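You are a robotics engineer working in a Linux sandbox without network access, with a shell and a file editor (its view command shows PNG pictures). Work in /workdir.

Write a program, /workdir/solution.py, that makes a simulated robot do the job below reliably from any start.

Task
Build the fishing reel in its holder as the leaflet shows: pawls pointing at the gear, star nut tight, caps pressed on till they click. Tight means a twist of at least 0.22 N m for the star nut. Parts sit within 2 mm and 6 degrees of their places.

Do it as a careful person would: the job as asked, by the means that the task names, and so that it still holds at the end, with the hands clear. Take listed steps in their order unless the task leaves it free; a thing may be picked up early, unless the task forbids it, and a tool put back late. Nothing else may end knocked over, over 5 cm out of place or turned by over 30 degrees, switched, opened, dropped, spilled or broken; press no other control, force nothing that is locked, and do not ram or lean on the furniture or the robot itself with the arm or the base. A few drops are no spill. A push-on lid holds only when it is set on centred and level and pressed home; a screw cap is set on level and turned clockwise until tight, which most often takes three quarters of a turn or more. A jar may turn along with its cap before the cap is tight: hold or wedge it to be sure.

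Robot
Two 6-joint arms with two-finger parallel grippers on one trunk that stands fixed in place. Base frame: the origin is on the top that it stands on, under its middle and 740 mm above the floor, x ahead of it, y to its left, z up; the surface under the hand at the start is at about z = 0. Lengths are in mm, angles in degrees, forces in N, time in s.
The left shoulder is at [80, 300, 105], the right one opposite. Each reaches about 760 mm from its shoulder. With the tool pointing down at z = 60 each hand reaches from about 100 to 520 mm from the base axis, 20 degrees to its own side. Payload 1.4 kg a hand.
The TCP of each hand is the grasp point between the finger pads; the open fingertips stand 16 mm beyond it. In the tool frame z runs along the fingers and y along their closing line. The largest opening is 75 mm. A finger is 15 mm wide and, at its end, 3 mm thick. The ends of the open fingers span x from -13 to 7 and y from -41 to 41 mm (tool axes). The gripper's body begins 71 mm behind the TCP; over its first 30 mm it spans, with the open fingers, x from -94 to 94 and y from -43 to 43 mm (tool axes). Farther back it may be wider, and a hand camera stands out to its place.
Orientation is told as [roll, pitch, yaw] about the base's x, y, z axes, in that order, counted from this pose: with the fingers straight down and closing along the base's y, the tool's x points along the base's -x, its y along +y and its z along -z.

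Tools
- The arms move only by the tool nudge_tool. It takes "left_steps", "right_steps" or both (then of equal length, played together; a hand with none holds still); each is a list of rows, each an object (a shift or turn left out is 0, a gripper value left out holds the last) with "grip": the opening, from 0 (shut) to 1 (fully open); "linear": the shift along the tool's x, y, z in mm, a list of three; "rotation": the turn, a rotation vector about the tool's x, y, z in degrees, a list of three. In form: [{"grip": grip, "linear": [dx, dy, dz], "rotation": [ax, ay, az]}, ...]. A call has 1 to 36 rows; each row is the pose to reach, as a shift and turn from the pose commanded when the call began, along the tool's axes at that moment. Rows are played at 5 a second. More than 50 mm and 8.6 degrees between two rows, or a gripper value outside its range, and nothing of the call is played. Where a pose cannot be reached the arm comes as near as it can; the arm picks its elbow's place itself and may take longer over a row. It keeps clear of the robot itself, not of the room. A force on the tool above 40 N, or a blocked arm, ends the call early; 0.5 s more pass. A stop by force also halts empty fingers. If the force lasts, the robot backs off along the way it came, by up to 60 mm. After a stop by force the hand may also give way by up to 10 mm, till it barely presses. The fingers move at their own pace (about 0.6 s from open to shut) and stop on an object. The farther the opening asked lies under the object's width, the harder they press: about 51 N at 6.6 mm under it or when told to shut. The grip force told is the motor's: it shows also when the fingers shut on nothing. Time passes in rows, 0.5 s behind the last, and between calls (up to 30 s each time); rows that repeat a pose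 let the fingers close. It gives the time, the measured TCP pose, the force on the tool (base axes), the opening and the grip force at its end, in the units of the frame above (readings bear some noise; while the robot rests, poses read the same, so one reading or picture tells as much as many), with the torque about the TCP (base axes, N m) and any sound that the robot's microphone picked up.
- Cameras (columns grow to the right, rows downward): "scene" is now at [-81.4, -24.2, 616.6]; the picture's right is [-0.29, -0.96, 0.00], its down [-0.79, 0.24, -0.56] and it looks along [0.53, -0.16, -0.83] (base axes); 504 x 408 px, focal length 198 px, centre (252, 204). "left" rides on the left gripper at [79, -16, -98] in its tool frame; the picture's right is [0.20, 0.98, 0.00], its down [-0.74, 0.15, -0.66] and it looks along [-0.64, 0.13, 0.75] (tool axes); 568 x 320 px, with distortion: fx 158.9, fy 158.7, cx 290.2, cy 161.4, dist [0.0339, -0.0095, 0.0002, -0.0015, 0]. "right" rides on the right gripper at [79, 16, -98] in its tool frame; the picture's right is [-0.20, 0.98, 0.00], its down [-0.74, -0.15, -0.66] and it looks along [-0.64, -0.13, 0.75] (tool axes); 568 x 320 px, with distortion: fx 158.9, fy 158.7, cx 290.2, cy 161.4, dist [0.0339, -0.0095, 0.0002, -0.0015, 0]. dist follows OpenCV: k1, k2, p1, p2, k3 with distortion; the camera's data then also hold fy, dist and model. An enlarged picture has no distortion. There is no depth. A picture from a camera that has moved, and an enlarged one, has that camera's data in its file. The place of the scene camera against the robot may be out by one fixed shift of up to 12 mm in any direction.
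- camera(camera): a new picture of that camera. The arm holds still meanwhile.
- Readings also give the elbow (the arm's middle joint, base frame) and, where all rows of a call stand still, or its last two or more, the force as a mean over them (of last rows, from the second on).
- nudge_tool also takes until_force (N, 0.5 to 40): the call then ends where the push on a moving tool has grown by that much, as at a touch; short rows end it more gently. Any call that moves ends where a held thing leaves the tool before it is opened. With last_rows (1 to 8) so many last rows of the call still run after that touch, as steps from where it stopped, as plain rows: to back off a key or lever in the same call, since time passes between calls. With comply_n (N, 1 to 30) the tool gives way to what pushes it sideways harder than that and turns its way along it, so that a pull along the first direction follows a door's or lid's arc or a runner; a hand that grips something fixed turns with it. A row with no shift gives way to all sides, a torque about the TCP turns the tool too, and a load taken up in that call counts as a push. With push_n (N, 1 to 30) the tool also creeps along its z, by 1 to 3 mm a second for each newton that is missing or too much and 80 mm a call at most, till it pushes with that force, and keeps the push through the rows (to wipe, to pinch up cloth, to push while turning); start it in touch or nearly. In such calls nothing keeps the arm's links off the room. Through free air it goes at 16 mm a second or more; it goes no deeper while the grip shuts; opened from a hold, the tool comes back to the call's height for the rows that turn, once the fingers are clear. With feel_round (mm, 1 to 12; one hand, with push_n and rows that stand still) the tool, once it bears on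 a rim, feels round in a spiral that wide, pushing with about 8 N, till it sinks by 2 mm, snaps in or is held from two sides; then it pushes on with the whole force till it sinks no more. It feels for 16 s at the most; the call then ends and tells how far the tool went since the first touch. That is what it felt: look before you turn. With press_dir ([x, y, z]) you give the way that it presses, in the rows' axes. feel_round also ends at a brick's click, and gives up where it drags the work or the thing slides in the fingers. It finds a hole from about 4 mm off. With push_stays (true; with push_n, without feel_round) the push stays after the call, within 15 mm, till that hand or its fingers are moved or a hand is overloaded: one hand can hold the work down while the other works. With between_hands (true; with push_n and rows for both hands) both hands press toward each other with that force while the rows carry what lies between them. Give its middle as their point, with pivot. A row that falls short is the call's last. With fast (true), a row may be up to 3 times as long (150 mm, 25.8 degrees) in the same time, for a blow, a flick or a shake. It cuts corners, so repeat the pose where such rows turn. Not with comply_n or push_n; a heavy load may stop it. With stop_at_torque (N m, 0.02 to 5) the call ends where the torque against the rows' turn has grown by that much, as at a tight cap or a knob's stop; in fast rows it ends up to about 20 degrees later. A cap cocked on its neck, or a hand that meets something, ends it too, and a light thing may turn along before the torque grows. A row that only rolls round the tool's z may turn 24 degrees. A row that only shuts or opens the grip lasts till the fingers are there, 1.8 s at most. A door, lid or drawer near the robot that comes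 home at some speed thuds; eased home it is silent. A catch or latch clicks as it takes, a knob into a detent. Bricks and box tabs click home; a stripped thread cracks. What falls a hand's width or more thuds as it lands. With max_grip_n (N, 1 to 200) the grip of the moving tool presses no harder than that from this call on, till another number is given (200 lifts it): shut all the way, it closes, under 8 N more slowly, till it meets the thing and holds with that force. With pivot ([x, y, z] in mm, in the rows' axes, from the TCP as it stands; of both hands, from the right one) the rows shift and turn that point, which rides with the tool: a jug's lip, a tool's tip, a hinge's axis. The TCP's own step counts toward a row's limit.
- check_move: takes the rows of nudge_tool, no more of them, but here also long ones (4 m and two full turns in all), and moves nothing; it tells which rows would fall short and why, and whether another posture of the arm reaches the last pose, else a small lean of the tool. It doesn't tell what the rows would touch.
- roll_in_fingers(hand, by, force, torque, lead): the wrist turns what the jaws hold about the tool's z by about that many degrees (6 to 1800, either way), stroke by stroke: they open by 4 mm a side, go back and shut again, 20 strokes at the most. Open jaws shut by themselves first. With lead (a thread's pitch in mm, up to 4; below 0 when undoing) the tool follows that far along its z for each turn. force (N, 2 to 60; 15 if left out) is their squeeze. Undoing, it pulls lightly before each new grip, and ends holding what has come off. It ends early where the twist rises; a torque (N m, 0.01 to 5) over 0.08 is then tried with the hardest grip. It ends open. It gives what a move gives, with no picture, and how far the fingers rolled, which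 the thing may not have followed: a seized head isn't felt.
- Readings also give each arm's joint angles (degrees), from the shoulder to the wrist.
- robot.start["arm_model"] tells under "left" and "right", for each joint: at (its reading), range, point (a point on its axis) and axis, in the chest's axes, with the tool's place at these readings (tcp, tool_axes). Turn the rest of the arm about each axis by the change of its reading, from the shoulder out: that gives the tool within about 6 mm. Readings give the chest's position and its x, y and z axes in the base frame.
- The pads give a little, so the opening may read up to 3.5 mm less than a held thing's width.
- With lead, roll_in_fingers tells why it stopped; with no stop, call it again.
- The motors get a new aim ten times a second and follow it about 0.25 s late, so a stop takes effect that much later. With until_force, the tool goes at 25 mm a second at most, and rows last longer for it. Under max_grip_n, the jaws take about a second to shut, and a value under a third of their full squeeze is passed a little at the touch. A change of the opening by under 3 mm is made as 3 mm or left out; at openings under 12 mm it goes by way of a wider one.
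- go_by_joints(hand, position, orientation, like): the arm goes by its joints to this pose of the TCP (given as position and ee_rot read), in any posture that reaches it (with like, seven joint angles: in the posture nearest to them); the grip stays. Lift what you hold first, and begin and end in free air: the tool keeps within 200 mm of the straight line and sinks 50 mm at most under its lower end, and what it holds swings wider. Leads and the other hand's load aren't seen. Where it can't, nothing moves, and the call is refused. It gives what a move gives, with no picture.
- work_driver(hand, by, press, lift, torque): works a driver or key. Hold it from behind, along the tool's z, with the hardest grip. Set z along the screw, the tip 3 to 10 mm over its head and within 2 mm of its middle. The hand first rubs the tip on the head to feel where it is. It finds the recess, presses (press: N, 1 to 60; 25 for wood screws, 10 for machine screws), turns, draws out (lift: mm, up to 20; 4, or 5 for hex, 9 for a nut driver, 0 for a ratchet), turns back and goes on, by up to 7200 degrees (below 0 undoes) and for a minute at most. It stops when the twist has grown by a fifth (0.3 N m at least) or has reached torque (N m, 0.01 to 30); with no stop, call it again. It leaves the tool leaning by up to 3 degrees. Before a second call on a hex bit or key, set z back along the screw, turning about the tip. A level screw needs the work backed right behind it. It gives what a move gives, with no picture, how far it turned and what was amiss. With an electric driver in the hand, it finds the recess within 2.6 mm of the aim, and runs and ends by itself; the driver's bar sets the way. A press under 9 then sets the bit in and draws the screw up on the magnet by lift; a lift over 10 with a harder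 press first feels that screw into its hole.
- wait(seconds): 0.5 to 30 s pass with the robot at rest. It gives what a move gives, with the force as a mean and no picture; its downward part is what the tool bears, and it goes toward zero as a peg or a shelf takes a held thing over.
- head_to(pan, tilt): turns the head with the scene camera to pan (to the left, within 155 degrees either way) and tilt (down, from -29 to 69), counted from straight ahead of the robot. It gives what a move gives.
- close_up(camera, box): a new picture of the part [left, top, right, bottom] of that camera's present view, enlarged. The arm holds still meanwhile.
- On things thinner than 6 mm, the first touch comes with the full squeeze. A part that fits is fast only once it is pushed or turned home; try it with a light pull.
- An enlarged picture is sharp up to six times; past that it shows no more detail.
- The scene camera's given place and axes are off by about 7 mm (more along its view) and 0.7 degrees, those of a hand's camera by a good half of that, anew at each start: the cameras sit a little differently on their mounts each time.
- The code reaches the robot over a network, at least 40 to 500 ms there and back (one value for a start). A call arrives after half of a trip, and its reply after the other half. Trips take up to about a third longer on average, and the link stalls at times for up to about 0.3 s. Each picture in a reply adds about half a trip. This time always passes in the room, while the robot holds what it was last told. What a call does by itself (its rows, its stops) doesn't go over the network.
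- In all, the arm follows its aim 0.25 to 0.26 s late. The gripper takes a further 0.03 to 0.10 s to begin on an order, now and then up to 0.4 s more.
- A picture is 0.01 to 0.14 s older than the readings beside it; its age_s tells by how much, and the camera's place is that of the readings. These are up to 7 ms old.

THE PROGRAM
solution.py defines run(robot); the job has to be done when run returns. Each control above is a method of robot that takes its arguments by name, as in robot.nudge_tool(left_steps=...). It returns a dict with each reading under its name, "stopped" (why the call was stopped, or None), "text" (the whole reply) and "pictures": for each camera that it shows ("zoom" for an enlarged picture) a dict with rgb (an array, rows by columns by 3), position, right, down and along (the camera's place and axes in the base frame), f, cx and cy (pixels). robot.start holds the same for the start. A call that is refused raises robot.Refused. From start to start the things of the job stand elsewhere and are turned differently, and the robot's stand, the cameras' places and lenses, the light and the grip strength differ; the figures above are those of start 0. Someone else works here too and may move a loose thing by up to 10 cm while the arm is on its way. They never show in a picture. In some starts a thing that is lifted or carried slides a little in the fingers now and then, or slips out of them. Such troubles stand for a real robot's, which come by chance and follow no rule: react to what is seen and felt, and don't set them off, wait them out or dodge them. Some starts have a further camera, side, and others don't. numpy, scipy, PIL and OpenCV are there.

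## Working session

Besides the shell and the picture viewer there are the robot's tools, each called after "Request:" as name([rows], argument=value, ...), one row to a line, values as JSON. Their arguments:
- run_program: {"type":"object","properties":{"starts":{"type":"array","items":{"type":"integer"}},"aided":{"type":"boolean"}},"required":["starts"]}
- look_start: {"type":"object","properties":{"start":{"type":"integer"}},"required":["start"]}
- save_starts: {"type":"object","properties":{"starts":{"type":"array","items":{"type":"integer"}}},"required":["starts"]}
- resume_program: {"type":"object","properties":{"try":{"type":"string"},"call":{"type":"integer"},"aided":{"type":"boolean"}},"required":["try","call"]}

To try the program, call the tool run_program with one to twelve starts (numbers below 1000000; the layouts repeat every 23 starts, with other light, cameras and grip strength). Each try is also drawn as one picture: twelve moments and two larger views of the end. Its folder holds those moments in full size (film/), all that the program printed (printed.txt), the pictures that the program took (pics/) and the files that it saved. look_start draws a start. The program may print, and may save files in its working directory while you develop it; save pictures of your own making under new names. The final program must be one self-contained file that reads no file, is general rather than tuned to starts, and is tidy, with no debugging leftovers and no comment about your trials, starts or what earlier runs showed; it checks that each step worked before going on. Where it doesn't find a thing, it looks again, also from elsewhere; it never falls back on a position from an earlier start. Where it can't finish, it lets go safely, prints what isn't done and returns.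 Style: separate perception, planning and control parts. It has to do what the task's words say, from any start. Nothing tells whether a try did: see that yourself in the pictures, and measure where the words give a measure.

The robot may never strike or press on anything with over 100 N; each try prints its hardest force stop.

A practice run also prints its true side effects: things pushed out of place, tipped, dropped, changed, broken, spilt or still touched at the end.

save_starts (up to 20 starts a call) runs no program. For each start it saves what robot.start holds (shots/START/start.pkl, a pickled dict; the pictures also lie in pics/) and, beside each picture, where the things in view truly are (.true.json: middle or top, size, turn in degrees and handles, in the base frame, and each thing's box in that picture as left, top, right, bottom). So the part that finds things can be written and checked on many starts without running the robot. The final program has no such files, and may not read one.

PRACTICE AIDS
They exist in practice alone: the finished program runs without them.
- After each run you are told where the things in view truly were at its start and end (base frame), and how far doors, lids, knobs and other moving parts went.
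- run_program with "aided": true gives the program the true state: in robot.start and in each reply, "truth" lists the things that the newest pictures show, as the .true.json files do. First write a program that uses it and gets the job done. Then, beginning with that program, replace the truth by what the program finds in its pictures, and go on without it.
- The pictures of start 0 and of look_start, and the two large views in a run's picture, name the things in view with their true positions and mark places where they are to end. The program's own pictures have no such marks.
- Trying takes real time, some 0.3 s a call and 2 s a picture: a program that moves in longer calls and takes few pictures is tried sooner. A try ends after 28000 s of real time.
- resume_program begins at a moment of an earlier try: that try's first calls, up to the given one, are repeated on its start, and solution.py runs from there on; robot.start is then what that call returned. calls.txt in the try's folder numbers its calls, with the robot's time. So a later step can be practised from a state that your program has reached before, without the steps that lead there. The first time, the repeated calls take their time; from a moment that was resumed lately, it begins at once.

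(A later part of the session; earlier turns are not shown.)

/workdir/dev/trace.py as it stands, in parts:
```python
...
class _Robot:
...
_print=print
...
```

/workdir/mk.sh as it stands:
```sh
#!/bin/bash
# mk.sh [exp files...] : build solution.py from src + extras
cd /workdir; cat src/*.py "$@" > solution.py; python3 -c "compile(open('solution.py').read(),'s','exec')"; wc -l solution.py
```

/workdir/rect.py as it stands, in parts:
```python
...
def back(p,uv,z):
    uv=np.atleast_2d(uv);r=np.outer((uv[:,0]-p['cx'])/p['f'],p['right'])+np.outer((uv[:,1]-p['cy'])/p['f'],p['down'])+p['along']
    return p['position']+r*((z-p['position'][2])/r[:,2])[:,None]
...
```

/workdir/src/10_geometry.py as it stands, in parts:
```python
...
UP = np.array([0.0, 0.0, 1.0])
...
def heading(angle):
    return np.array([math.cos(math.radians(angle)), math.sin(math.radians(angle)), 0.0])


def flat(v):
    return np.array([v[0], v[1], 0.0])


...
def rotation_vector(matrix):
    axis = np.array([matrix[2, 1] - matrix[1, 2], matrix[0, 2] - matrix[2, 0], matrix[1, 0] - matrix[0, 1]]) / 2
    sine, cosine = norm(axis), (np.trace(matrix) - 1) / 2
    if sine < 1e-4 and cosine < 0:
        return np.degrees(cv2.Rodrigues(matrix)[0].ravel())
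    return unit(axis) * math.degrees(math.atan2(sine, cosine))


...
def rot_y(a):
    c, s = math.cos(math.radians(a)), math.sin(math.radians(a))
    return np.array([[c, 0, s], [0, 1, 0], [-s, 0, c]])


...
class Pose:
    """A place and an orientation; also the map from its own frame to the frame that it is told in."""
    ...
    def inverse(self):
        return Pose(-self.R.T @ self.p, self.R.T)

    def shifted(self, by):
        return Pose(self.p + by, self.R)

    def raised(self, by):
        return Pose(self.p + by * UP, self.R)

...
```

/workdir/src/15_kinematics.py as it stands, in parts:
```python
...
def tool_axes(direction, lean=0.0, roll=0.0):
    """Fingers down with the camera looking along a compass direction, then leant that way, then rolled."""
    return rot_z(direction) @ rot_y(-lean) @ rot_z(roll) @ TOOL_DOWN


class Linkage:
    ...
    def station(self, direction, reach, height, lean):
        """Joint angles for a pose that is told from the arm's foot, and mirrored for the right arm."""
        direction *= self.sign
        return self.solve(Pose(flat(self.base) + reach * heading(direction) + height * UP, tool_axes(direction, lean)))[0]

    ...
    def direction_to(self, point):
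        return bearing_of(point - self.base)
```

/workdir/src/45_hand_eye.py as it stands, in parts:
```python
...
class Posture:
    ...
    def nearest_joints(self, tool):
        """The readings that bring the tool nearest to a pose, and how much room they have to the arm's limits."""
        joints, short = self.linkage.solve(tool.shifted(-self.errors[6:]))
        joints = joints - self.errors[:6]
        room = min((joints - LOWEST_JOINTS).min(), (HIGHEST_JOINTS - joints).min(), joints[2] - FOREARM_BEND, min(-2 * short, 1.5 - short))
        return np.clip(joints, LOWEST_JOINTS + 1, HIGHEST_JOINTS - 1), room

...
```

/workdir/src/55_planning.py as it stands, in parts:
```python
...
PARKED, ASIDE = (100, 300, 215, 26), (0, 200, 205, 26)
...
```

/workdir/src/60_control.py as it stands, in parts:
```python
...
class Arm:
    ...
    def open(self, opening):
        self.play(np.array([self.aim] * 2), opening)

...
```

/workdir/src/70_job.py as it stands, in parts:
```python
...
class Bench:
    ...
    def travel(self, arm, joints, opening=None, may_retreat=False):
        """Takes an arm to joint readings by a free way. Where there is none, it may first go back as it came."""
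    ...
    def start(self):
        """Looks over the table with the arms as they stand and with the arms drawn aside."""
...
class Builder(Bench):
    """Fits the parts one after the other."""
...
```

Request:
run_program(starts=[46,47,48,50,51,52,53,55,58,59,61,63], aided=true)

```text
start 46: the program ran to its end; ended at 1624 s after 1213 calls; force stops 0; side effects: none; picture: runs/032_start46/film.png
truly, at the start (base frame, mm): reel back plate middle [184.0, -76.0, 49.0], turned 140.0 degrees; check pawl middle [107.0, 82.0, 5.0], turned -32.0 degrees; ratchet gear middle [70.0, 152.0, 5.0], turned 41.0 degrees; ball bearing middle [520.0, -95.0, 4.0], turned 180.0 degrees; line spool middle [628.0, -484.0, 29.0], turned 125.0 degrees; ball bearing middle [349.0, -14.0, 4.0], turned -120.0 degrees; cork washer middle [633.0, -281.0, 17.0], turned -59.0 degrees; pressure plate middle [353.0, -442.0, 4.0], turned 97.0 degrees; spacer sleeve middle [815.0, -326.0, 6.0], turned -22.0 degrees; reel handle middle [764.0, -285.0, 13.0], turned 85.0 degrees; reel handle middle [571.0, -165.0, 13.0], turned -42.0 degrees; line guard middle [391.0, -70.0, 21.0], turned 149.0 degrees; star nut middle [455.0, -388.0, 6.0], turned 153.0 degrees; spindle cap middle [687.0, -345.0, 7.0], turned 49.0 degrees; handle cap middle [493.0, -63.0, 7.0], turned 124.0 degrees; sea line box middle [354.0, 354.0, 55.0], turned -37.0 degrees
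truly, at the end (base frame, mm): reel back plate middle [403.0, -206.0, 67.0], turned -44.0 degrees; ball bearing middle [400.0, -209.0, 68.0], turned 165.0 degrees; line spool middle [400.0, -209.0, 65.0], turned 157.0 degrees; ball bearing middle [401.0, -209.0, 38.0], turned -149.0 degrees; cork washer middle [400.0, -209.0, 74.0], turned -43.0 degrees; pressure plate middle [400.0, -209.0, 79.0], turned 145.0 degrees; spacer sleeve middle [401.0, -209.0, 89.0], turned -11.0 degrees; reel handle middle [438.0, -226.0, 72.0], turned 49.0 degrees; reel handle middle [362.0, -193.0, 73.0], turned -30.0 degrees; line guard middle [353.0, -258.0, 44.0], turned 136.0 degrees; star nut middle [400.0, -209.0, 101.0], turned -164.0 degrees; spindle cap middle [400.0, -209.0, 115.0], turned 36.0 degrees; handle cap middle [363.0, -193.0, 92.0], turned -11.0 degrees; handle cap middle [438.0, -225.0, 92.0], turned 118.0 degrees; sea line box middle [354.0, 354.0, 55.0], turned -37.0 degrees
269 Once more: the arm was stopped on its way
1614 The reel is built.

start 47: the program ran to its end; ended at 1529 s after 1156 calls; force stops 0; side effects: none; picture: runs/032_start47/film.png
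truly, at the start (base frame, mm): reel back plate middle [142.0, -58.0, 49.0], turned -1.0 degrees; check pawl middle [152.0, 119.0, 5.0], turned 76.0 degrees; check pawl middle [417.0, -47.0, 5.0], turned 173.0 degrees; ratchet gear middle [297.0, 140.0, 5.0], turned 104.0 degrees; ball bearing middle [359.0, 70.0, 4.0], turned 59.0 degrees; line spool middle [160.0, -623.0, 29.0], turned -78.0 degrees; ball bearing middle [393.0, -137.0, 4.0], turned -74.0 degrees; cork washer middle [449.0, -244.0, 17.0], turned -52.0 degrees; pressure plate middle [453.0, -369.0, 4.0], turned 41.0 degrees; spacer sleeve middle [366.0, -270.0, 6.0], turned 124.0 degrees; reel handle middle [422.0, -609.0, 13.0], turned 94.0 degrees; reel handle middle [354.0, -446.0, 13.0], turned 14.0 degrees; line guard middle [432.0, 88.0, 21.0], turned -158.0 degrees; spindle cap middle [373.0, -528.0, 7.0], turned 153.0 degrees; handle cap middle [348.0, 0.0, 7.0], turned -53.0 degrees; handle cap middle [308.0, 52.0, 7.0], turned -42.0 degrees
truly, at the end (base frame, mm): reel back plate middle [289.0, -179.0, 67.0], turned -91.0 degrees; check pawl middle [284.0, -210.0, 29.0], turned 88.0 degrees; ball bearing middle [285.0, -179.0, 38.0], turned 44.0 degrees; line spool middle [285.0, -179.0, 65.0], turned 109.0 degrees; pressure plate middle [285.0, -179.0, 79.0], turned 84.0 degrees; reel handle middle [298.0, -218.0, 73.0], turned 83.0 degrees; reel handle middle [271.0, -140.0, 72.0], turned 154.0 degrees; line guard middle [217.0, -178.0, 44.0], turned 88.0 degrees; star nut middle [285.0, -179.0, 101.0], turned -32.0 degrees; spindle cap middle [285.0, -179.0, 115.0], turned -118.0 degrees; handle cap middle [299.0, -218.0, 92.0], turned -81.0 degrees; handle cap middle [272.0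, -140.0, 92.0], turned -51.0 degrees
1520 The reel is built.

start 48: the simulator could not run this start; take another

start 50: the program ran to its end; ended at 3467 s after 3167 calls; force stops 1, the hardest at 66 N; side effects: none; picture: runs/032_start50/film.png
truly, at the start (base frame, mm): reel back plate middle [785.0, 308.0, 49.0], turned -43.0 degrees; check pawl middle [471.0, 322.0, 5.0], turned 72.0 degrees; check pawl middle [480.0, 479.0, 5.0], turned 35.0 degrees; ratchet gear middle [610.0, 314.0, 5.0], turned -20.0 degrees; ball bearing middle [212.0, 318.0, 4.0], turned 120.0 degrees; line spool middle [134.0, 76.0, 29.0], turned 108.0 degrees; ball bearing middle [494.0, 33.0, 4.0], turned -143.0 degrees; cork washer middle [380.0, -3.0, 17.0], turned -151.0 degrees; pressure plate middle [218.0, 238.0, 4.0], turned 56.0 degrees; spacer sleeve middle [314.0, -176.0, 6.0], turned -171.0 degrees; reel handle middle [443.0, 54.0, 13.0], turned 82.0 degrees; reel handle middle [47.0, -107.0, 13.0], turned -55.0 degrees; line guard middle [264.0, 463.0, 21.0], turned -77.0 degrees; star nut middle [173.0, -49.0, 6.0], turned -139.0 degrees; spindle cap middle [218.0, -295.0, 7.0], turned -25.0 degrees; handle cap middle [662.0, 248.0, 7.0], turned -76.0 degrees
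truly, at the end (base frame, mm): reel back plate middle [361.0, 163.0, 67.0], turned -135.0 degrees; check pawl middle [336.0, 143.0, 29.0], turned 42.0 degrees; check pawl middle [380.0, 187.0, 29.0], turned -135.0 degrees; ratchet gear middle [358.0, 166.0, 30.0], turned -22.0 degrees; line spool middle [358.0, 165.0, 65.0], turned 77.0 degrees; ball bearing middle [358.0, 165.0, 38.0], turned -125.0 degrees; cork washer middle [358.0, 166.0, 74.0], turned -122.0 degrees; pressure plate middle [358.0, 165.0, 79.0], turned 23.0 degrees; reel handle middle [368.0, 204.0, 73.0], turned -170.0 degrees; reel handle middle [349.0, 124.0, 72.0], turned -23.0 degrees; line guard middle [310.0, 213.0, 44.0], turned -135.0 degrees; star nut middle [358.0, 165.0, 101.0], turned -136.0 degrees; spindle cap middle [358.0, 165.0, 115.0], turned 124.0 degrees; handle cap middle [368.0, 204.0, 93.0], turned -73.0 degrees; handle cap middle [349.0, 124.0, 91.0], turned -176.0 degrees; leaflet middle [-171.0, -833.0, 133.0], turned -135.0 degrees
236 Once more: the pawl isn't where it was
238 Once more: the pawl isn't where it was
1389 Once more: the handle cap slipped out of the fingers
1575 Once more: the handle cap won't go on
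1679 Once more: the handle cap won't go on
1781 Once more: the handle cap won't go on
1886 Once more: the handle cap won't go on
1992 Once more: the handle cap won't go on
2094 Once more: the handle cap won't go on
2194 Once more: the handle cap won't go on
2299 Once more: the handle cap won't go on
2401 Once more: the handle cap won't go on
2507 Once more: the handle cap won't go on
2612 Once more: the handle cap won't go on
2714 Once more: the handle cap won't go on
2822 Once more: the handle cap won't go on
2924 Once more: the handle cap won't go on
3028 Once more: the handle cap won't go on
3128 Once more: the handle cap won't go on
3227 Once more: the handle cap won't go on
3339 Once more: the handle cap isn't on its seat
3457 The reel is built.

start 51: the program ran to its end; ended at 2180 s after 1370 calls; force stops 0; side effects: none; picture: runs/032_start51/film.png
truly, at the start (base frame, mm): reel back plate middle [184.0, -128.0, 49.0], turned 112.0 degrees; ratchet gear middle [225.0, 61.0, 5.0], turned 73.0 degrees; ball bearing middle [393.0, -77.0, 4.0], turned 85.0 degrees; line spool middle [509.0, -408.0, 29.0], turned -160.0 degrees; ball bearing middle [296.0, 107.0, 4.0], turned 98.0 degrees; cork washer middle [593.0, -258.0, 17.0], turned -43.0 degrees; pressure plate middle [647.0, -598.0, 4.0], turned 75.0 degrees; spacer sleeve middle [624.0, -210.0, 6.0], turned -47.0 degrees; reel handle middle [506.0, -570.0, 13.0], turned -18.0 degrees; reel handle middle [363.0, -469.0, 13.0], turned -25.0 degrees; line guard middle [50.0, 52.0, 21.0], turned -46.0 degrees; star nut middle [636.0, -343.0, 6.0], turned -173.0 degrees; handle cap middle [448.0, -46.0, 7.0], turned -42.0 degrees; sea line box middle [354.0, 354.0, 55.0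], turned -37.0 degrees; leaflet middle [664.0, -12.0, 133.0], turned -46.0 degrees
truly, at the end (base frame, mm): reel back plate middle [403.0, -205.0, 67.0], turned -45.0 degrees; ball bearing middle [401.0, -208.0, 68.0], turned -21.0 degrees; line spool middle [401.0, -207.0, 65.0], turned 159.0 degrees; cork washer middle [401.0, -208.0, 74.0], turned -30.0 degrees; pressure plate middle [401.0, -208.0, 79.0], turned 120.0 degrees; spacer sleeve middle [400.0, -208.0, 89.0], turned -49.0 degrees; reel handle middle [363.0, -193.0, 72.0], turned 9.0 degrees; line guard middle [352.0, -255.0, 44.0], turned 135.0 degrees; star nut middle [401.0, -208.0, 101.0], turned -165.0 degrees; spindle cap middle [401.0, -208.0, 115.0], turned 56.0 degrees; handle cap middle [362.0, -193.0, 92.0], turned 0.0 degrees; handle cap middle [439.0, -222.0, 92.0], turned -63.0 degrees
2170 The reel is built.

start 52: the program ran to its end; ended at 1694 s after 1221 calls; force stops 0; side effects: none; picture: runs/032_start52/film.png
truly, at the start (base frame, mm): reel back plate middle [273.0, 293.0, 49.0], turned 145.0 degrees; ratchet gear middle [333.0, 555.0, 5.0], turned 114.0 degrees; ball bearing middle [534.0, 518.0, 4.0], turned 91.0 degrees; line spool middle [295.0, -263.0, 29.0], turned -128.0 degrees; ball bearing middle [439.0, 335.0, 4.0], turned 38.0 degrees; cork washer middle [386.0, -11.0, 17.0], turned -112.0 degrees; pressure plate middle [103.0, 37.0, 4.0], turned -31.0 degrees; spacer sleeve middle [482.0, -244.0, 6.0], turned -19.0 degrees; reel handle middle [439.0, -90.0, 13.0], turned -94.0 degrees; reel handle middle [142.0, -102.0, 13.0], turned -113.0 degrees; line guard middle [248.0, 430.0, 21.0], turned 164.0 degrees; star nut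 middle [257.0, -116.0, 6.0], turned -140.0 degrees; spindle cap middle [439.0, -238.0, 7.0], turned -60.0 degrees; handle cap middle [539.0, 382.0, 7.0], turned 172.0 degrees; handle cap middle [455.0, 193.0, 7.0], turned -1.0 degrees; reel grease box middle [660.0, -300.0, 30.0], turned -92.0 degrees
truly, at the end (base frame, mm): reel back plate middle [289.0, 121.0, 67.0], turned -91.0 degrees; ratchet gear middle [285.0, 121.0, 30.0], turned 21.0 degrees; ball bearing middle [286.0, 121.0, 68.0], turned 17.0 degrees; line spool middle [285.0, 121.0, 65.0], turned -69.0 degrees; ball bearing middle [285.0, 121.0, 38.0], turned -24.0 degrees; cork washer middle [285.0, 121.0, 74.0], turned -105.0 degrees; pressure plate middle [285.0, 121.0, 79.0], turned -1.0 degrees; reel handle middle [300.0, 82.0, 72.0], turned -28.0 degrees; reel handle middle [271.0, 159.0, 73.0], turned -63.0 degrees; line guard middle [217.0, 122.0, 44.0], turned 89.0 degrees; star nut middle [285.0, 121.0, 101.0], turned -150.0 degrees; spindle cap middle [285.0, 121.0, 115.0], turned -16.0 degrees; handle cap middle [300.0, 82.0, 92.0], turned -171.0 degrees; handle cap middle [271.0, 159.0, 92.0], turned -25.0 degrees
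1684 The reel is built.

start 53: the program ran to its end; ended at 1803 s after 1005 calls; force stops 1, the hardest at 40 N; side effects: none; picture: runs/032_start53/film.png
truly, at the start (base frame, mm): reel back plate middle [789.0, 315.0, 49.0], turned -47.0 degrees; check pawl middle [598.0, 294.0, 5.0], turned 11.0 degrees; ratchet gear middle [711.0, 413.0, 5.0], turned -67.0 degrees; ball bearing middle [469.0, 189.0, 4.0], turned 110.0 degrees; line spool middle [172.0, 192.0, 29.0], turned -115.0 degrees; ball bearing middle [534.0, 221.0, 4.0], turned -72.0 degrees; reel handle middle [325.0, 298.0, 13.0], turned 5.0 degrees; reel handle middle [316.0, -10.0, 13.0], turned 24.0 degrees; line guard middle [420.0, 260.0, 21.0], turned 2.0 degrees; star nut middle [220.0, -220.0, 6.0], turned -32.0 degrees; handle cap middle [613.0, 227.0, 7.0], turned -149.0 degrees; handle cap middle [514.0, 144.0, 7.0], turned -72.0 degrees; reel grease box middle [325.0, -396.0, 30.0], turned -137.0 degrees; washer rest middle [193.0, -16.0, 8.0], turned -148.0 degrees; leaflet middle [596.0, -64.0, 133.0], turned -131.0 degrees
truly, at the end (base frame, mm): reel back plate middle [360.0, 164.0, 67.0], turned -136.0 degrees; check pawl middle [335.0, 145.0, 29.0], turned 44.0 degrees; ratchet gear middle [357.0, 167.0, 30.0], turned -114.0 degrees; ball bearing middle [357.0, 167.0, 68.0], turned 50.0 degrees; line spool middle [357.0, 167.0, 65.0], turned -117.0 degrees; reel handle middle [325.0, 298.0, 13.0], turned 5.0 degrees; line guard middle [420.0, 260.0, 21.0], turned 2.0 degrees; spindle cap middle [89.0, -180.0, 7.0], turned -81.0 degrees; handle cap middle [613.0, 227.0, 7.0], turned -149.0 degrees; handle cap middle [514.0, 144.0, 7.0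], turned -72.0 degrees; leaflet middle [-171.0, -833.0, 133.0], turned -135.0 degrees; lantern hood middle [-361.0, -544.0, 18.0], turned -135.0 degrees; reel grease box middle [325.0, -396.0, 30.0], turned -137.0 degrees; wire guard middle [-410.0, -693.0, 48.0], turned -135.0 degrees
1584 Once more: the arm was stopped on its way
1587 Once more: the arm was stopped on its way
1589 Once more: the arm was stopped on its way
1591 Once more: the arm was stopped on its way
1593 Once more: the arm was stopped on its way
1596 Once more: the arm was stopped on its way
1599 Once more: the arm was stopped on its way
1614 Once more: the arm was stopped on its way
1628 Once more: the arm was stopped on its way
1642 Once more: the arm was stopped on its way
1654 Once more: the arm was stopped on its way
1667 Once more: the arm was stopped on its way
1682 Once more: the arm was stopped on its way
1692 Once more: the arm was stopped on its way
1710 Once more: the arm was stopped on its way
1723 Once more: the arm was stopped on its way
1742 Once more: the arm was stopped on its way
1763 Once more: the arm was stopped on its way
1779 Once more: the arm was stopped on its way
1789 Once more: the arm was stopped on its way
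1789 Stopped: the spindle cap isn't fitted. Not done: spindle cap, handle, handle, handle cap, handle cap, line guard

start 55: the program ran to its end; ended at 1585 s after 1212 calls; force stops 0; side effects: none; picture: runs/032_start55/film.png
truly, at the start (base frame, mm): reel back plate middle [292.0, 389.0, 49.0], turned 36.0 degrees; check pawl middle [543.0, 375.0, 5.0], turned -83.0 degrees; ratchet gear middle [800.0, 451.0, 5.0], turned 116.0 degrees; ball bearing middle [665.0, 303.0, 4.0], turned 121.0 degrees; line spool middle [165.0, 75.0, 29.0], turned -117.0 degrees; ball bearing middle [431.0, 330.0, 4.0], turned 83.0 degrees; cork washer middle [434.0, 21.0, 17.0], turned -165.0 degrees; pressure plate middle [106.0, -55.0, 4.0], turned -143.0 degrees; spacer sleeve middle [335.0, -89.0, 6.0], turned -141.0 degrees; reel handle middle [76.0, -20.0, 13.0], turned -64.0 degrees; reel handle middle [291.0, -211.0, 13.0], turned -99.0 degrees; line guard middle [500.0, 332.0, 21.0], turned 142.0 degrees; star nut middle [201.0, -129.0, 6.0], turned -76.0 degrees; spindle cap middle [33.0, -104.0, 7.0], turned -124.0 degrees; handle cap middle [503.0, 121.0, 7.0], turned 160.0 degrees; handle cap middle [529.0, 172.0, 7.0], turned 109.0 degrees
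truly, at the end (base frame, mm): reel back plate middle [361.0, 164.0, 67.0], turned -136.0 degrees; check pawl middle [335.0, 145.0, 29.0], turned 43.0 degrees; ball bearing middle [358.0, 167.0, 68.0], turned 42.0 degrees; line spool middle [358.0, 167.0, 65.0], turned -115.0 degrees; ball bearing middle [358.0, 167.0, 38.0], turned 51.0 degrees; cork washer middle [358.0, 167.0, 74.0], turned -149.0 degrees; pressure plate middle [358.0, 167.0, 79.0], turned -83.0 degrees; reel handle middle [341.0, 131.0, 73.0], turned -134.0 degrees; reel handle middle [375.0, 204.0, 73.0], turned -64.0 degrees; line guard middle [310.0, 215.0, 44.0], turned 45.0 degrees; star nut middle [358.0, 167.0, 101.0], turned -48.0 degrees; spindle cap middle [358.0, 167.0, 115.0], turned -124.0 degrees; handle cap middle [375.0, 205.0, 92.0], turned 180.0 degrees; leaflet middle [-171.0, -833.0, 133.0], turned -135.0 degrees; lantern hood middle [-361.0, -544.0, 18.0], turned -135.0 degrees; wire guard middle [-410.0, -693.0, 48.0], turned -135.0 degrees
615 Once more: the bearing isn't between the fingers
1338 Once more: the arm was stopped on its way
1576 The reel is built.

start 58: the program ran to its end; ended at 2246 s after 1249 calls; force stops 0; side effects: none; picture: runs/032_start58/film.png
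truly, at the start (base frame, mm): reel back plate middle [644.0, 414.0, 49.0], turned 135.0 degrees; check pawl middle [549.0, 505.0, 5.0], turned 43.0 degrees; ratchet gear middle [785.0, 312.0, 5.0], turned -136.0 degrees; line spool middle [150.0, 110.0, 29.0], turned 67.0 degrees; ball bearing middle [692.0, 260.0, 4.0], turned -128.0 degrees; cork washer middle [399.0, 53.0, 17.0], turned -134.0 degrees; pressure plate middle [314.0, -162.0, 4.0], turned 52.0 degrees; spacer sleeve middle [229.0, 200.0, 6.0], turned -172.0 degrees; reel handle middle [335.0, -45.0, 13.0], turned -75.0 degrees; reel handle middle [163.0, 285.0, 13.0], turned 151.0 degrees; line guard middle [506.0, 448.0, 21.0], turned 0.0 degrees; handle cap middle [479.0, 293.0, 7.0], turned -23.0 degrees; handle cap middle [521.0, 210.0, 7.0], turned -164.0 degrees; reel grease box middle [325.0, -325.0, 30.0], turned -137.0 degrees; leaflet middle [565.0, -4.0, 133.0], turned -135.0 degrees; washer rest middle [399.0, 53.0, 8.0], turned -134.0 degrees
truly, at the end (base frame, mm): reel back plate middle [361.0, 235.0, 67.0], turned -136.0 degrees; check pawl middle [335.0, 216.0, 29.0], turned 43.0 degrees; ratchet gear middle [358.0, 238.0, 30.0], turned -159.0 degrees; line spool middle [358.0, 238.0, 65.0], turned 64.0 degrees; ball bearing middle [358.0, 237.0, 68.0], turned -129.0 degrees; cork washer middle [358.0, 238.0, 74.0], turned -104.0 degrees; pressure plate middle [358.0, 238.0, 79.0], turned 99.0 degrees; spacer sleeve middle [358.0, 238.0, 89.0], turned -172.0 degrees; reel handle middle [341.0, 201.0, 72.0], turned -23.0 degrees; line guard middle [310.0, 286.0, 44.0], turned -136.0 degrees; handle cap middle [340.0, 201.0, 92.0], turned -20.0 degrees; handle cap middle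 [376.0, 274.0, 92.0], turned -157.0 degrees; leaflet middle [-171.0, -763.0, 133.0], turned -135.0 degrees; lantern hood middle [-361.0, -474.0, 18.0], turned -135.0 degrees; wire guard middle [-410.0, -622.0, 48.0], turned -135.0 degrees
2237 The reel is built.

start 59: the program ran to its end; ended at 833 s after 586 calls; force stops 0; side effects: none; picture: runs/032_start59/film.png
truly, at the start (base frame, mm): reel back plate middle [480.0, 312.0, 49.0], turned 85.0 degrees; check pawl middle [375.0, 457.0, 5.0], turned -159.0 degrees; check pawl middle [559.0, 425.0, 5.0], turned 122.0 degrees; ratchet gear middle [562.0, 525.0, 5.0], turned 127.0 degrees; ball bearing middle [291.0, 416.0, 4.0], turned 134.0 degrees; line spool middle [234.0, 265.0, 29.0], turned 137.0 degrees; ball bearing middle [414.0, 491.0, 4.0], turned -98.0 degrees; cork washer middle [308.0, -49.0, 17.0], turned -155.0 degrees; pressure plate middle [295.0, 49.0, 4.0], turned -174.0 degrees; reel handle middle [365.0, -83.0, 13.0], turned -167.0 degrees; line guard middle [355.0, 524.0, 21.0], turned 110.0 degrees; handle cap middle [602.0, 114.0, 7.0], turned -92.0 degrees; handle cap middle [556.0, 131.0, 7.0], turned -97.0 degrees; reel grease box middle [325.0, -396.0, 30.0], turned -137.0 degrees; washer rest middle [308.0, -49.0, 8.0], turned -155.0 degrees; leaflet middle [601.0, -83.0, 133.0], turned -135.0 degrees
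truly, at the end (base frame, mm): reel back plate middle [361.0, 163.0, 67.0], turned -135.0 degrees; check pawl middle [336.0, 145.0, 29.0], turned 43.0 degrees; check pawl middle [380.0, 188.0, 29.0], turned -134.0 degrees; ratchet gear middle [358.0, 167.0, 30.0], turned 67.0 degrees; ball bearing middle [357.0, 166.0, 68.0], turned 89.0 degrees; line spool middle [358.0, 166.0, 65.0], turned 72.0 degrees; ball bearing middle [358.0, 166.0, 38.0], turned -144.0 degrees; pressure plate middle [358.0, 166.0, 79.0], turned -144.0 degrees; spacer sleeve middle [7.0, -219.0, 6.0], turned 41.0 degrees; reel handle middle [365.0, -83.0, 13.0], turned -167.0 degrees; reel handle middle [82.0, 111.0, 13.0], turned 58.0 degrees; line guard middle [355.0, 524.0, 21.0], turned 110.0 degrees; star nut middle [137.0, 143.0, 6.0], turned -131.0 degrees; spindle cap middle [144.0, -197.0, 7.0], turned -91.0 degrees; handle cap middle [602.0, 114.0, 7.0], turned -92.0 degrees; handle cap middle [556.0, 131.0, 7.0], turned -97.0 degrees
127 Once more: the pawl isn't where it was
745 Once more: the arm was stopped on its way
785 Once more: the arm was stopped on its way
788 Once more: the arm was stopped on its way
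790 Once more: the arm was stopped on its way
792 Once more: the arm was stopped on its way
795 Once more: the arm was stopped on its way
797 Once more: the arm was stopped on its way
800 Once more: the arm was stopped on its way
802 Once more: the arm was stopped on its way
804 Once more: the arm was stopped on its way
807 Once more: the arm was stopped on its way
809 Once more: the arm was stopped on its way
812 Once more: the arm was stopped on its way
814 Once more: the arm was stopped on its way
817 Once more: the arm was stopped on its way
819 Once more: the arm was stopped on its way
822 Once more: the arm was stopped on its way
824 Once more: the arm was stopped on its way
826 Once more: the arm was stopped on its way
829 Once more: the arm was stopped on its way
829 Stopped: the sleeve isn't fitted. Not done: sleeve, star nut, spindle cap, handle, handle, handle cap, handle cap, line guard

start 61: the program ran to its end; ended at 1703 s after 1217 calls; force stops 0; side effects: none; picture: runs/032_start61/film.png
truly, at the start (base frame, mm): reel back plate middle [258.0, -54.0, 49.0], turned 128.0 degrees; check pawl middle [66.0, -62.0, 5.0], turned 102.0 degrees; ratchet gear middle [257.0, 126.0, 5.0], turned 138.0 degrees; ball bearing middle [156.0, 177.0, 4.0], turned -78.0 degrees; line spool middle [345.0, -383.0, 29.0], turned 36.0 degrees; ball bearing middle [204.0, 211.0, 4.0], turned 71.0 degrees; cork washer middle [597.0, -292.0, 17.0], turned -63.0 degrees; pressure plate middle [540.0, -113.0, 4.0], turned -140.0 degrees; spacer sleeve middle [518.0, -477.0, 6.0], turned 75.0 degrees; reel handle middle [807.0, -388.0, 13.0], turned 93.0 degrees; line guard middle [264.0, -317.0, 21.0], turned -64.0 degrees; star nut middle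 [545.0, -349.0, 6.0], turned -165.0 degrees; handle cap middle [338.0, 88.0, 7.0], turned -114.0 degrees; handle cap middle [420.0, -1.0, 7.0], turned -26.0 degrees; sea line box middle [354.0, 354.0, 55.0], turned -37.0 degrees; washer rest middle [597.0, -292.0, 8.0], turned -63.0 degrees
truly, at the end (base frame, mm): reel back plate middle [403.0, -206.0, 67.0], turned -45.0 degrees; line spool middle [400.0, -209.0, 65.0], turned -24.0 degrees; pressure plate middle [400.0, -210.0, 79.0], turned -139.0 degrees; reel handle middle [363.0, -193.0, 72.0], turned 106.0 degrees; line guard middle [352.0, -258.0, 44.0], turned -45.0 degrees; star nut middle [400.0, -209.0, 101.0], turned -165.0 degrees; spindle cap middle [400.0, -209.0, 115.0], turned 68.0 degrees; handle cap middle [438.0, -226.0, 92.0], turned -153.0 degrees; handle cap middle [363.0, -193.0, 92.0], turned -35.0 degrees
165 Once more: the arm was stopped on its way
502 Once more: the spool slipped out of the fingers
1691 The reel is built.

start 63: the program ran to its end; ended at 1749 s after 1298 calls; force stops 0; side effects: none; picture: runs/032_start63/film.png
truly, at the start (base frame, mm): reel back plate middle [267.0, -90.0, 49.0], turned -20.0 degrees; check pawl middle [78.0, -114.0, 5.0], turned -95.0 degrees; check pawl middle [93.0, 9.0, 5.0], turned -3.0 degrees; ratchet gear middle [168.0, 108.0, 5.0], turned 164.0 degrees; ball bearing middle [152.0, 31.0, 4.0], turned 111.0 degrees; line spool middle [341.0, -381.0, 29.0], turned -139.0 degrees; ball bearing middle [276.0, 85.0, 4.0], turned 60.0 degrees; cork washer middle [625.0, -220.0, 17.0], turned -44.0 degrees; pressure plate middle [468.0, -107.0, 4.0], turned -153.0 degrees; spacer sleeve middle [634.0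, -322.0, 6.0], turned 24.0 degrees; reel handle middle [714.0, -305.0, 13.0], turned -157.0 degrees; line guard middle [145.0, -199.0, 21.0], turned 165.0 degrees; handle cap middle [414.0, 150.0, 7.0], turned 140.0 degrees; handle cap middle [444.0, 24.0, 7.0], turned 166.0 degrees; sea line box middle [354.0, 354.0, 55.0], turned -37.0 degrees; washer rest middle [625.0, -220.0, 8.0], turned -44.0 degrees
truly, at the end (base frame, mm): reel back plate middle [403.0, -205.0, 67.0], turned -45.0 degrees; line spool middle [401.0, -208.0, 65.0], turned 156.0 degrees; cork washer middle [401.0, -208.0, 74.0], turned -45.0 degrees; pressure plate middle [401.0, -208.0, 79.0], turned -168.0 degrees; reel handle middle [363.0, -192.0, 72.0], turned -152.0 degrees; reel handle middle [438.0, -225.0, 73.0], turned -166.0 degrees; line guard middle [352.0, -256.0, 44.0], turned -45.0 degrees; star nut middle [400.0, -208.0, 101.0], turned -164.0 degrees; spindle cap middle [400.0, -208.0, 115.0], turned 131.0 degrees; handle cap middle [363.0, -191.0, 92.0], turned 42.0 degrees; handle cap middle [438.0, -225.0, 92.0], turned 127.0 degrees
1741 The reel is built.
```

```bash
cd /workdir; cat tr.sh; grep -n "STOPPED\|TEXT" runs/032_start53/trace.txt | grep -v "click" | tail -32 | cut -c1-330 | head -24
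```

```text
#!/bin/bash
# tr.sh RUN [from-pattern] [lines]
f=$(ls -d /workdir/runs/$1/ | head -1)trace.txt
if [ -n "$2" ]; then sed -n "/$2/,\$p" $f; else cat $f; fi | sed -E 's/\[ +/[/g; s/ +/ /g; s/\. / /g; s/\.\]/]/g; s/\.0,/,/g; s/\.0\)/)/g' | cut -c1-${W:-200} | head -${3:-200}
1878:1692.0   TEXT left hand out of reach, approached as far as the arm can: row 21 (row 21: the arm would meet the robot's body; short by 23.0 mm and 5.0 degrees)
1879:1692.0   TEXT stops so far: 2, the hardest at 40 N
1883:1693.5   TEXT stops so far: 2, the hardest at 40 N
1884:1696.6   TEXT stops so far: 2, the hardest at 40 N
1890:1710.5   TEXT left hand out of reach, approached as far as the arm can: row 28 (row 28: the arm would meet the robot's body; short by 5.0 mm and 2.0 degrees)
1891:1710.5   TEXT stops so far: 2, the hardest at 40 N
1895:1712.0   TEXT stops so far: 2, the hardest at 40 N
1896:1716.8   TEXT stops so far: 2, the hardest at 40 N
1902:1722.6   TEXT left hand out of reach, approached as far as the arm can: row 21 (row 21: the arm would meet the robot's body; short by 6.0 mm and 7.0 degrees)
1903:1722.6   TEXT stops so far: 2, the hardest at 40 N
1907:1724.2   TEXT stops so far: 2, the hardest at 40 N
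1908:1729.3   TEXT stops so far: 2, the hardest at 40 N
1914:1739.8   TEXT stops so far: 2, the hardest at 40 N
1915:1742.4   TEXT left hand out of reach, approached as far as the arm can: row 9 (row 9: the arm would meet the robot's body; short by 23.0 mm and 3.0 degrees)
1916:1742.4   TEXT stops so far: 2, the hardest at 40 N
1920:1744.0   TEXT stops so far: 2, the hardest at 40 N
1921:1749.5   TEXT stops so far: 2, the hardest at 40 N
1927:1762.8   TEXT left hand out of reach, approached as far as the arm can: row 35 (row 35: the arm would meet the other arm; short by 8.0 mm and 0.0 degrees)
1928:1762.8   TEXT stops so far: 2, the hardest at 40 N
1932:1764.3   TEXT stops so far: 2, the hardest at 40 N
1933:1769.3   TEXT stops so far: 2, the hardest at 40 N
1939:1778.7   TEXT left hand out of reach, approached as far as the arm can: row 29 (row 29: the arm would meet the robot's body; short by 7.0 mm and 1.0 degrees)
1940:1778.7   TEXT stops so far: 2, the hardest at 40 N
1944:1780.3   TEXT stops so far: 2, the hardest at 40 N
```

```bash
cd /workdir && W=260 ./tr.sh 032_start59 "FIT 9" 60
```

```text
 717.3 ==== FIT 9 sleeve call 532 cpu 99
 717.3 plan sleeve None
 717.3 travel left [[260, 209, 138], [35, -172, 115]]
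 725.4 follow #267 sleeve FAIL 0.66 144 tool [0 0 0] [0 0 0] thing [0 0] 0.00
 725.4 round #268 ['sleeve 0.66 [-7.8 -227.3]'] err [-0 -0.2 -0.1 1.5 -1.6 2.7 1.3 2.7 -0.5]
 725.4 plan sleeve None
 725.4 PICK right sleeve [-7.8 -227.3 0 ] r 99 way -58 lean -16 spare 6.00
 725.4 travel left [[13, 592, 214]]
 738.1 travel right [[26, -517, 215], [-6, -224, 39]]
 745.3 TEXT right hand out of reach, approached as far as the arm can: row 32 (row 32: the arm would meet the robot's body; short by 14.0 mm and 4.0 degrees)
 745.3 PRINT Once more: the arm was stopped on its way
 745.3 plan sleeve None
 745.3 travel right [[25, -517, 216], [12, -603, 216]]
 754.3 travel left [[61, -117, 156]]
 765.0 follow #269 sleeve ok 0.72 168 tool [0.3 1.5 -1.4] [0.4 -0.1 0 ] thing [-0.2 -0.4] -0.00
 765.0 round #270 ['sleeve 0.66 [-8 -227.8]'] err [-0 -0.1 -0.1 1.8 -1.5 2.7 1.5 2.8 -1.4]
 765.0 plan sleeve None
 765.0 PICK right sleeve [-8 -227.8 0 ] r 99 way -73 lean -24 spare 6.00
 765.0 travel left [[13, 591, 212]]
 777.0 travel right [[-6, -205, 126], [-5, -223, 39]]
 785.4 TEXT right hand out of reach, approached as far as the arm can: row 36 (row 36: the arm would meet the robot's body; short by 15.0 mm and 1.0 degrees)
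 785.4 PRINT Once more: the arm was stopped on its way
 785.4 plan sleeve None
 785.4 travel right [[25, -517, 216], [12, -603, 216]]
 787.8 TEXT right hand out of reach, approached as far as the arm can: row 1 (row 1: the arm would meet the robot's body; short by 12.0 mm and 4.0 degrees)
 787.8 PRINT Once more: the arm was stopped on its way
 787.8 plan sleeve None
 787.8 travel right [[25, -517, 216], [12, -603, 216]]
 790.1 TEXT right hand out of reach, approached as far as the arm can: row 1 (row 1: the arm would meet the robot's body; short by 14.0 mm and 4.0 degrees)
 790.1 PRINT Once more: the arm was stopped on its way
 790.1 plan sleeve None
 790.1 travel right [[25, -517, 216], [12, -603, 216]]
 792.4 TEXT right hand out of reach, approached as far as the arm can: row 1 (row 1: the arm would meet the robot's body; short by 14.0 mm and 4.0 degrees)
 792.4 PRINT Once more: the arm was stopped on its way
 792.4 plan sleeve None
 792.4 travel right [[25, -517, 216], [12, -603, 216]]
 794.8 TEXT right hand out of reach, approached as far as the arm can: row 1 (row 1: the arm would meet the robot's body; short by 14.0 mm and 4.0 degrees)
 794.8 PRINT Once more: the arm was stopped on its way
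 794.8 plan sleeve None
 794.8 travel right [[25, -517, 216], [12, -603, 216]]
 797.2 TEXT right hand out of reach, approached as far as the arm can: row 1 (row 1: the arm would meet the robot's body; short by 15.0 mm and 4.0 degrees)
 797.2 PRINT Once more: the arm was stopped on its way
 797.2 plan sleeve None
 797.2 travel right [[25, -517, 216], [12, -603, 216]]
 799.6 TEXT right hand out of reach, approached as far as the arm can: row 1 (row 1: the arm would meet the robot's body; short by 15.0 mm and 4.0 degrees)
 799.6 PRINT Once more: the arm was stopped on its way
 799.6 plan sleeve None
 799.6 travel right [[25, -517, 216], [12, -603, 216]]
 802.1 TEXT right hand out of reach, approached as far as the arm can: row 1 (row 1: the arm would meet the robot's body; short by 15.0 mm and 4.0 degrees)
 802.1 PRINT Once more: the arm was stopped on its way
 802.1 plan sleeve None
 802.1 travel right [[25, -517, 216], [12, -603, 216]]
 804.5 TEXT right hand out of reach, approached as far as the arm can: row 1 (row 1: the arm would meet the robot's body; short by 15.0 mm and 4.0 degrees)
 804.5 PRINT Once more: the arm was stopped on its way
 804.5 plan sleeve None
 804.5 travel right [[25, -517, 216], [12, -603, 216]]
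 806.9 TEXT right hand out of reach, approached as far as the arm can: row 1 (row 1: the arm would meet the robot's body; short by 15.0 mm and 4.0 degrees)
 806.9 PRINT Once more: the arm was stopped on its way
 806.9 plan sleeve None
 806.9 travel right [[25, -517, 216], [12, -603, 216]]
```

```bash
cd /workdir && W=250 ./tr.sh 032_start53 "FIT 11" 75 | grep -v "stops so far"
```

```text
1561.6 ==== FIT 11 spindle cap call 930 cpu 234
1561.6 plan spindle cap ('left', 3.8, 10)
1561.6 travel left [[71, 80, 134], [82, -147, 134], [82, -147, 81]]
1575.6 follow #414 spindle cap ok 0.76 45 tool [-0.5 7.4 -3.3] [1.1 0.2 -0 ] thing [-1.2 -5.8] -0.00
1575.6 round #415 ['spindle cap 0.47 [83.4 -188.2]'] err [-0.3 1.1 -1.1 3.1 0.9 -2.9 4.9 4.5 -0.4]
1575.6 plan spindle cap ('left', 5.6, 10)
1575.6 PICK left spindle cap [83.4 -188.2 0 ] r 488 way 72 lean 10 spare 6.00
1575.6 travel left [[336, -51, 83], [81, -187, 39]]
1584.1 TEXT left hand out of reach, approached as far as the arm can: row 19 (row 19: the arm would meet the robot's body; short by 6.0 mm and 1.0 degrees)
1584.1 PRINT Once more: the arm was stopped on its way
1584.1 plan spindle cap ('left', 5.9, 10)
1584.1 travel left [[96, -155, 81]]
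1586.6 TEXT stopped in row 3 (left hand): the arm was blocked (arm near the robot's body); the commanded pose is now the measured one
1586.6 STOPPED stopped in row 3 (left hand): the arm was blocked (arm near the robot's body); the commanded pose is now the measured one
1586.6 PRINT Once more: the arm was stopped on its way
1586.6 plan spindle cap ('left', 5.9, 10)
1586.6 travel left [[96, -155, 81]]
1588.9 TEXT left hand out of reach, approached as far as the arm can: row 1 (row 1: the arm would meet the robot's body; short by 5.0 mm and 4.0 degrees)
1588.9 PRINT Once more: the arm was stopped on its way
1588.9 plan spindle cap ('left', 5.9, 10)
1588.9 travel left [[80, -133, 116]]
1591.1 TEXT left hand out of reach, approached as far as the arm can: row 1 (row 1: the arm would meet the robot's body; short by 9.0 mm and 4.0 degrees)
1591.1 PRINT Once more: the arm was stopped on its way
1591.1 plan spindle cap ('left', 5.9, 10)
1591.1 travel left [[104, -137, 116]]
1593.4 TEXT left hand out of reach, approached as far as the arm can: row 1 (row 1: the arm would meet the robot's body; short by 7.0 mm and 4.0 degrees)
1593.4 PRINT Once more: the arm was stopped on its way
1593.4 plan spindle cap ('left', 5.9, 10)
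1593.4 travel left [[81, -153, 81]]
1595.7 TEXT left hand out of reach, approached as far as the arm can: row 1 (row 1: the arm would meet the robot's body; short by 7.0 mm and 4.0 degrees)
1595.7 PRINT Once more: the arm was stopped on its way
1595.7 plan spindle cap ('left', 5.9, 10)
1595.7 travel left [[109, -164, 81]]
1598.6 TEXT left hand out of reach, approached as far as the arm can: row 4 (row 4: the arm would meet the robot's body; short by 3.0 mm and 6.0 degrees)
1598.6 PRINT Once more: the arm was stopped on its way
1598.6 plan spindle cap ('left', 5.9, 10)
1598.6 travel left [[123, -150, 116]]
1604.2 follow #416 spindle cap ok 0.77 51 tool [2.5 -2.5 -1.8] [-0.2 -0.5 0.1] thing [-1.1 1.1] 0.10
1604.2 round #417 ['spindle cap 0.47 [82.3 -187.1]'] err [-0.2 1.3 -1 2.7 1.2 -2.6 4.6 3.1 -0.7]
1604.2 plan spindle cap ('left', 5.3, 10)
1604.2 PICK left spindle cap [82.3 -187.1 0 ] r 487 way 87 lean 10 spare 6.00
1604.2 travel left [[93, 82, 118], [80, -187, 39]]
1613.5 TEXT left hand out of reach, approached as far as the arm can: row 33 (row 33: the arm would meet the robot's body; short by 9.0 mm and 3.0 degrees)
1613.5 PRINT Once more: the arm was stopped on its way
1613.5 plan spindle cap ('left', 5.5, 10)
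1613.5 travel left [[122, -149, 116]]
1620.7 follow #418 spindle cap ok 0.73 49 tool [-0.5 -0.2 -0.4] [0.1 -0.1 0 ] thing [0.4 0.4] -0.00
1620.7 round #419 ['spindle cap 0.47 [82.7 -186.7]'] err [-0.2 1.4 -1 2.7 1.3 -2.6 4 2.7 -0.4]
1620.7 plan spindle cap ('left', 5.3, 10)
1620.7 PICK left spindle cap [82.7 -186.7 0 ] r 487 way 57 lean 10 spare 6.00
1620.7 travel left [[91, 82, 114], [80, -185, 39]]
1628.2 TEXT left hand out of reach, approached as far as the arm can: row 29 (row 29: the arm would meet the robot's body; short by 16.0 mm and 5.0 degrees)
1628.2 PRINT Once more: the arm was stopped on its way
1628.2 plan spindle cap ('left', 5.6, 3)
```

```bash
cd /workdir && grep -h "would meet\|out of reach" runs/0[23][0-9]_start*/trace.txt | sed -E 's/^ *[0-9.]+ +TEXT //; s/row [0-9]+//g; s/short by.*//' | sort | uniq -c; head -c 1500 runs/032_start59/calls.txt; ls runs/032_start59
```

```text
      1  113.7 PRINT left hand would fall short: , 18, 19, 20, 21, 22, 23, 24, 25, 26, 27, 28, 29, 30 (: the arm would meet the other arm; 
      1 left hand out of reach, approached as far as the arm can:  (: joint 4 at its end (1 is at the shoulder); 
      9 left hand out of reach, approached as far as the arm can:  (: the arm would meet the other arm; 
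     34 left hand out of reach, approached as far as the arm can:  (: the arm would meet the robot's body; 
     13 right hand out of reach, approached as far as the arm can:  (: the arm would meet the other arm; 
     36 right hand out of reach, approached as far as the arm can:  (: the arm would meet the robot's body; 
1 0.1 s close_up
2 0.5 s close_up
3 0.9 s close_up
4 1.2 s close_up
5 1.4 s close_up
6 1.7 s close_up
7 1.9 s close_up
8 2.2 s close_up
9 2.5 s close_up
10 2.7 s close_up
11 3.0 s close_up
12 3.3 s close_up
13 3.5 s close_up
14 3.8 s close_up
15 20.7 s close_up
16 21.0 s close_up
17 21.3 s close_up
18 21.5 s close_up
19 26.5 s nudge_tool
20 27.4 s go_by_joints
21 32.1 s nudge_tool
22 32.2 s close_up
23 32.5 s close_up
24 32.8 s close_up
25 33.0 s close_up
26 36.2 s nudge_tool
27 37.1 s go_by_joints
28 41.8 s nudge_tool
29 42.0 s close_up
30 42.2 s close_up
31 42.5 s close_up
32 42.8 s close_up
33 43.0 s close_up
34 43.3 s close_up
35 43.5 s close_up
36 43.8 s close_up
37 44.1 s close_up
38 44.3 s close_up
39 44.6 s close_up
40 44.9 s close_up
41 66.3 s nudge_tool
42 66.5 s close_up
43 66.8 s close_up
44 70.7 s nudge_tool
45 70.8 s close_up
46 71.1 s close_up
47 78.3 s nudge_tool
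48 78.5 s close_up
49 80.7 s nudge_tool
50 80.8 s close_up
51 83.0 s nudge_tool
52 84.1 s nudge_tool
53 85.2 s nudge_tool
54 86.6 s nudge_tool
55 88.1 s nudge_tool
56 88.3 s close_up
57 96.7 s nudge_tool
58 96.9 s close_up
59 97.2 s close_up
60 99.1 s nudge_tool
61 99.3 s close_up
62 99.6 s close_up
63 101.2 s nudge_tool
64 101.3 s close_up
65 101.6 s close_up
66 103.2 s nudge_tool
67 104.3 s nudge_tool
68 105.4 s nudge_tool
69 107.3 s nudge_tool
70 109.0 s nudge_tool
71 110.1 s nudge_tool
72 111.7 s nudge_tool
73 113.4 s nudge_tool
74 115.1 s nudge_tool
75 116.2 s nudge_tool
76 117.5 s nudge_tool
77 calls.txt
dbg
film
film.png
pics
printed.txt
solution.py
state0.pkl
state1.pkl
state2.pkl
state3.pkl
state4.pkl
state5.pkl
state6.pkl
state7.pkl
state8.pkl
state9.pkl
trace.txt
```

```bash
cd /workdir && cat > exp/body.py <<'E'
def run(robot):
    b=Builder(_Robot(robot));rng=np.random.default_rng(int(abs(robot.start['left_position'][0])*100));out=[];t0=time.time()
    for arm in b.arms:
        lifted = Pose(flat(arm.tool.p) + max(arm.tool.p[2], 180) * UP, rot_y(-20) @ arm.tool.R)
        arm.travel([arm.posture.nearest_joints(lifted)[0], arm.linkage.station(*ASIDE)]);arm.aim_known=False
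        arm.travel([arm.linkage.station(*PARKED)])
    for arm in b.arms:
        L=arm.linkage;arm.travel([L.station(0,260,230,15)]);back=L.tool(arm.aim).inverse();n=0
        while n<330:
            z=rng.uniform(15,130);u=rng.random()
            if u<.65: p=np.array([rng.uniform(-80,190),L.sign*rng.uniform(-300,200),z])
            else: p=flat(L.base)+rng.uniform(50,170)*heading(L.sign*rng.uniform(-140,140))+z*UP
            tool=Pose(p,tool_axes(L.direction_to(p)+rng.uniform(-125,125),rng.uniform(-32,55)))
            q,room=arm.posture.nearest_joints(tool)
            if room<3: continue
            up=arm.posture.nearest_joints(tool.raised(rng.choice([0,60,120])))[0]
            if rng.random()<.5: up=arm.posture.nearest_joints(tool.shifted([120,0,30]))[0]
            path=np.concatenate([np.linspace(arm.aim,up,19)[1:],np.linspace(up,q,19)[1:]])
            rows=[{'linear':s.p.tolist(),'rotation':rotation_vector(s.R).tolist()} for s in(back@L.tool(x) for x in path)]
            try: txt=robot.check_move(**{arm.side+'_steps':rows})['text']
            except robot.Refused as e: txt='REFUSED '+str(e)
            n+=1;out.append(dict(side=arm.side,path=path,text=txt,other=arm.partner.posture.read.copy()))
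        arm.travel([L.station(*PARKED)])
    pickle.dump(out,open('body.pkl','wb'));_print(b.has_head,time.time()-t0,[o['text'][:300] for o in out[:3]])
E
./mk.sh dev/trace.py exp/body.py
```

```text
3078 solution.py
```

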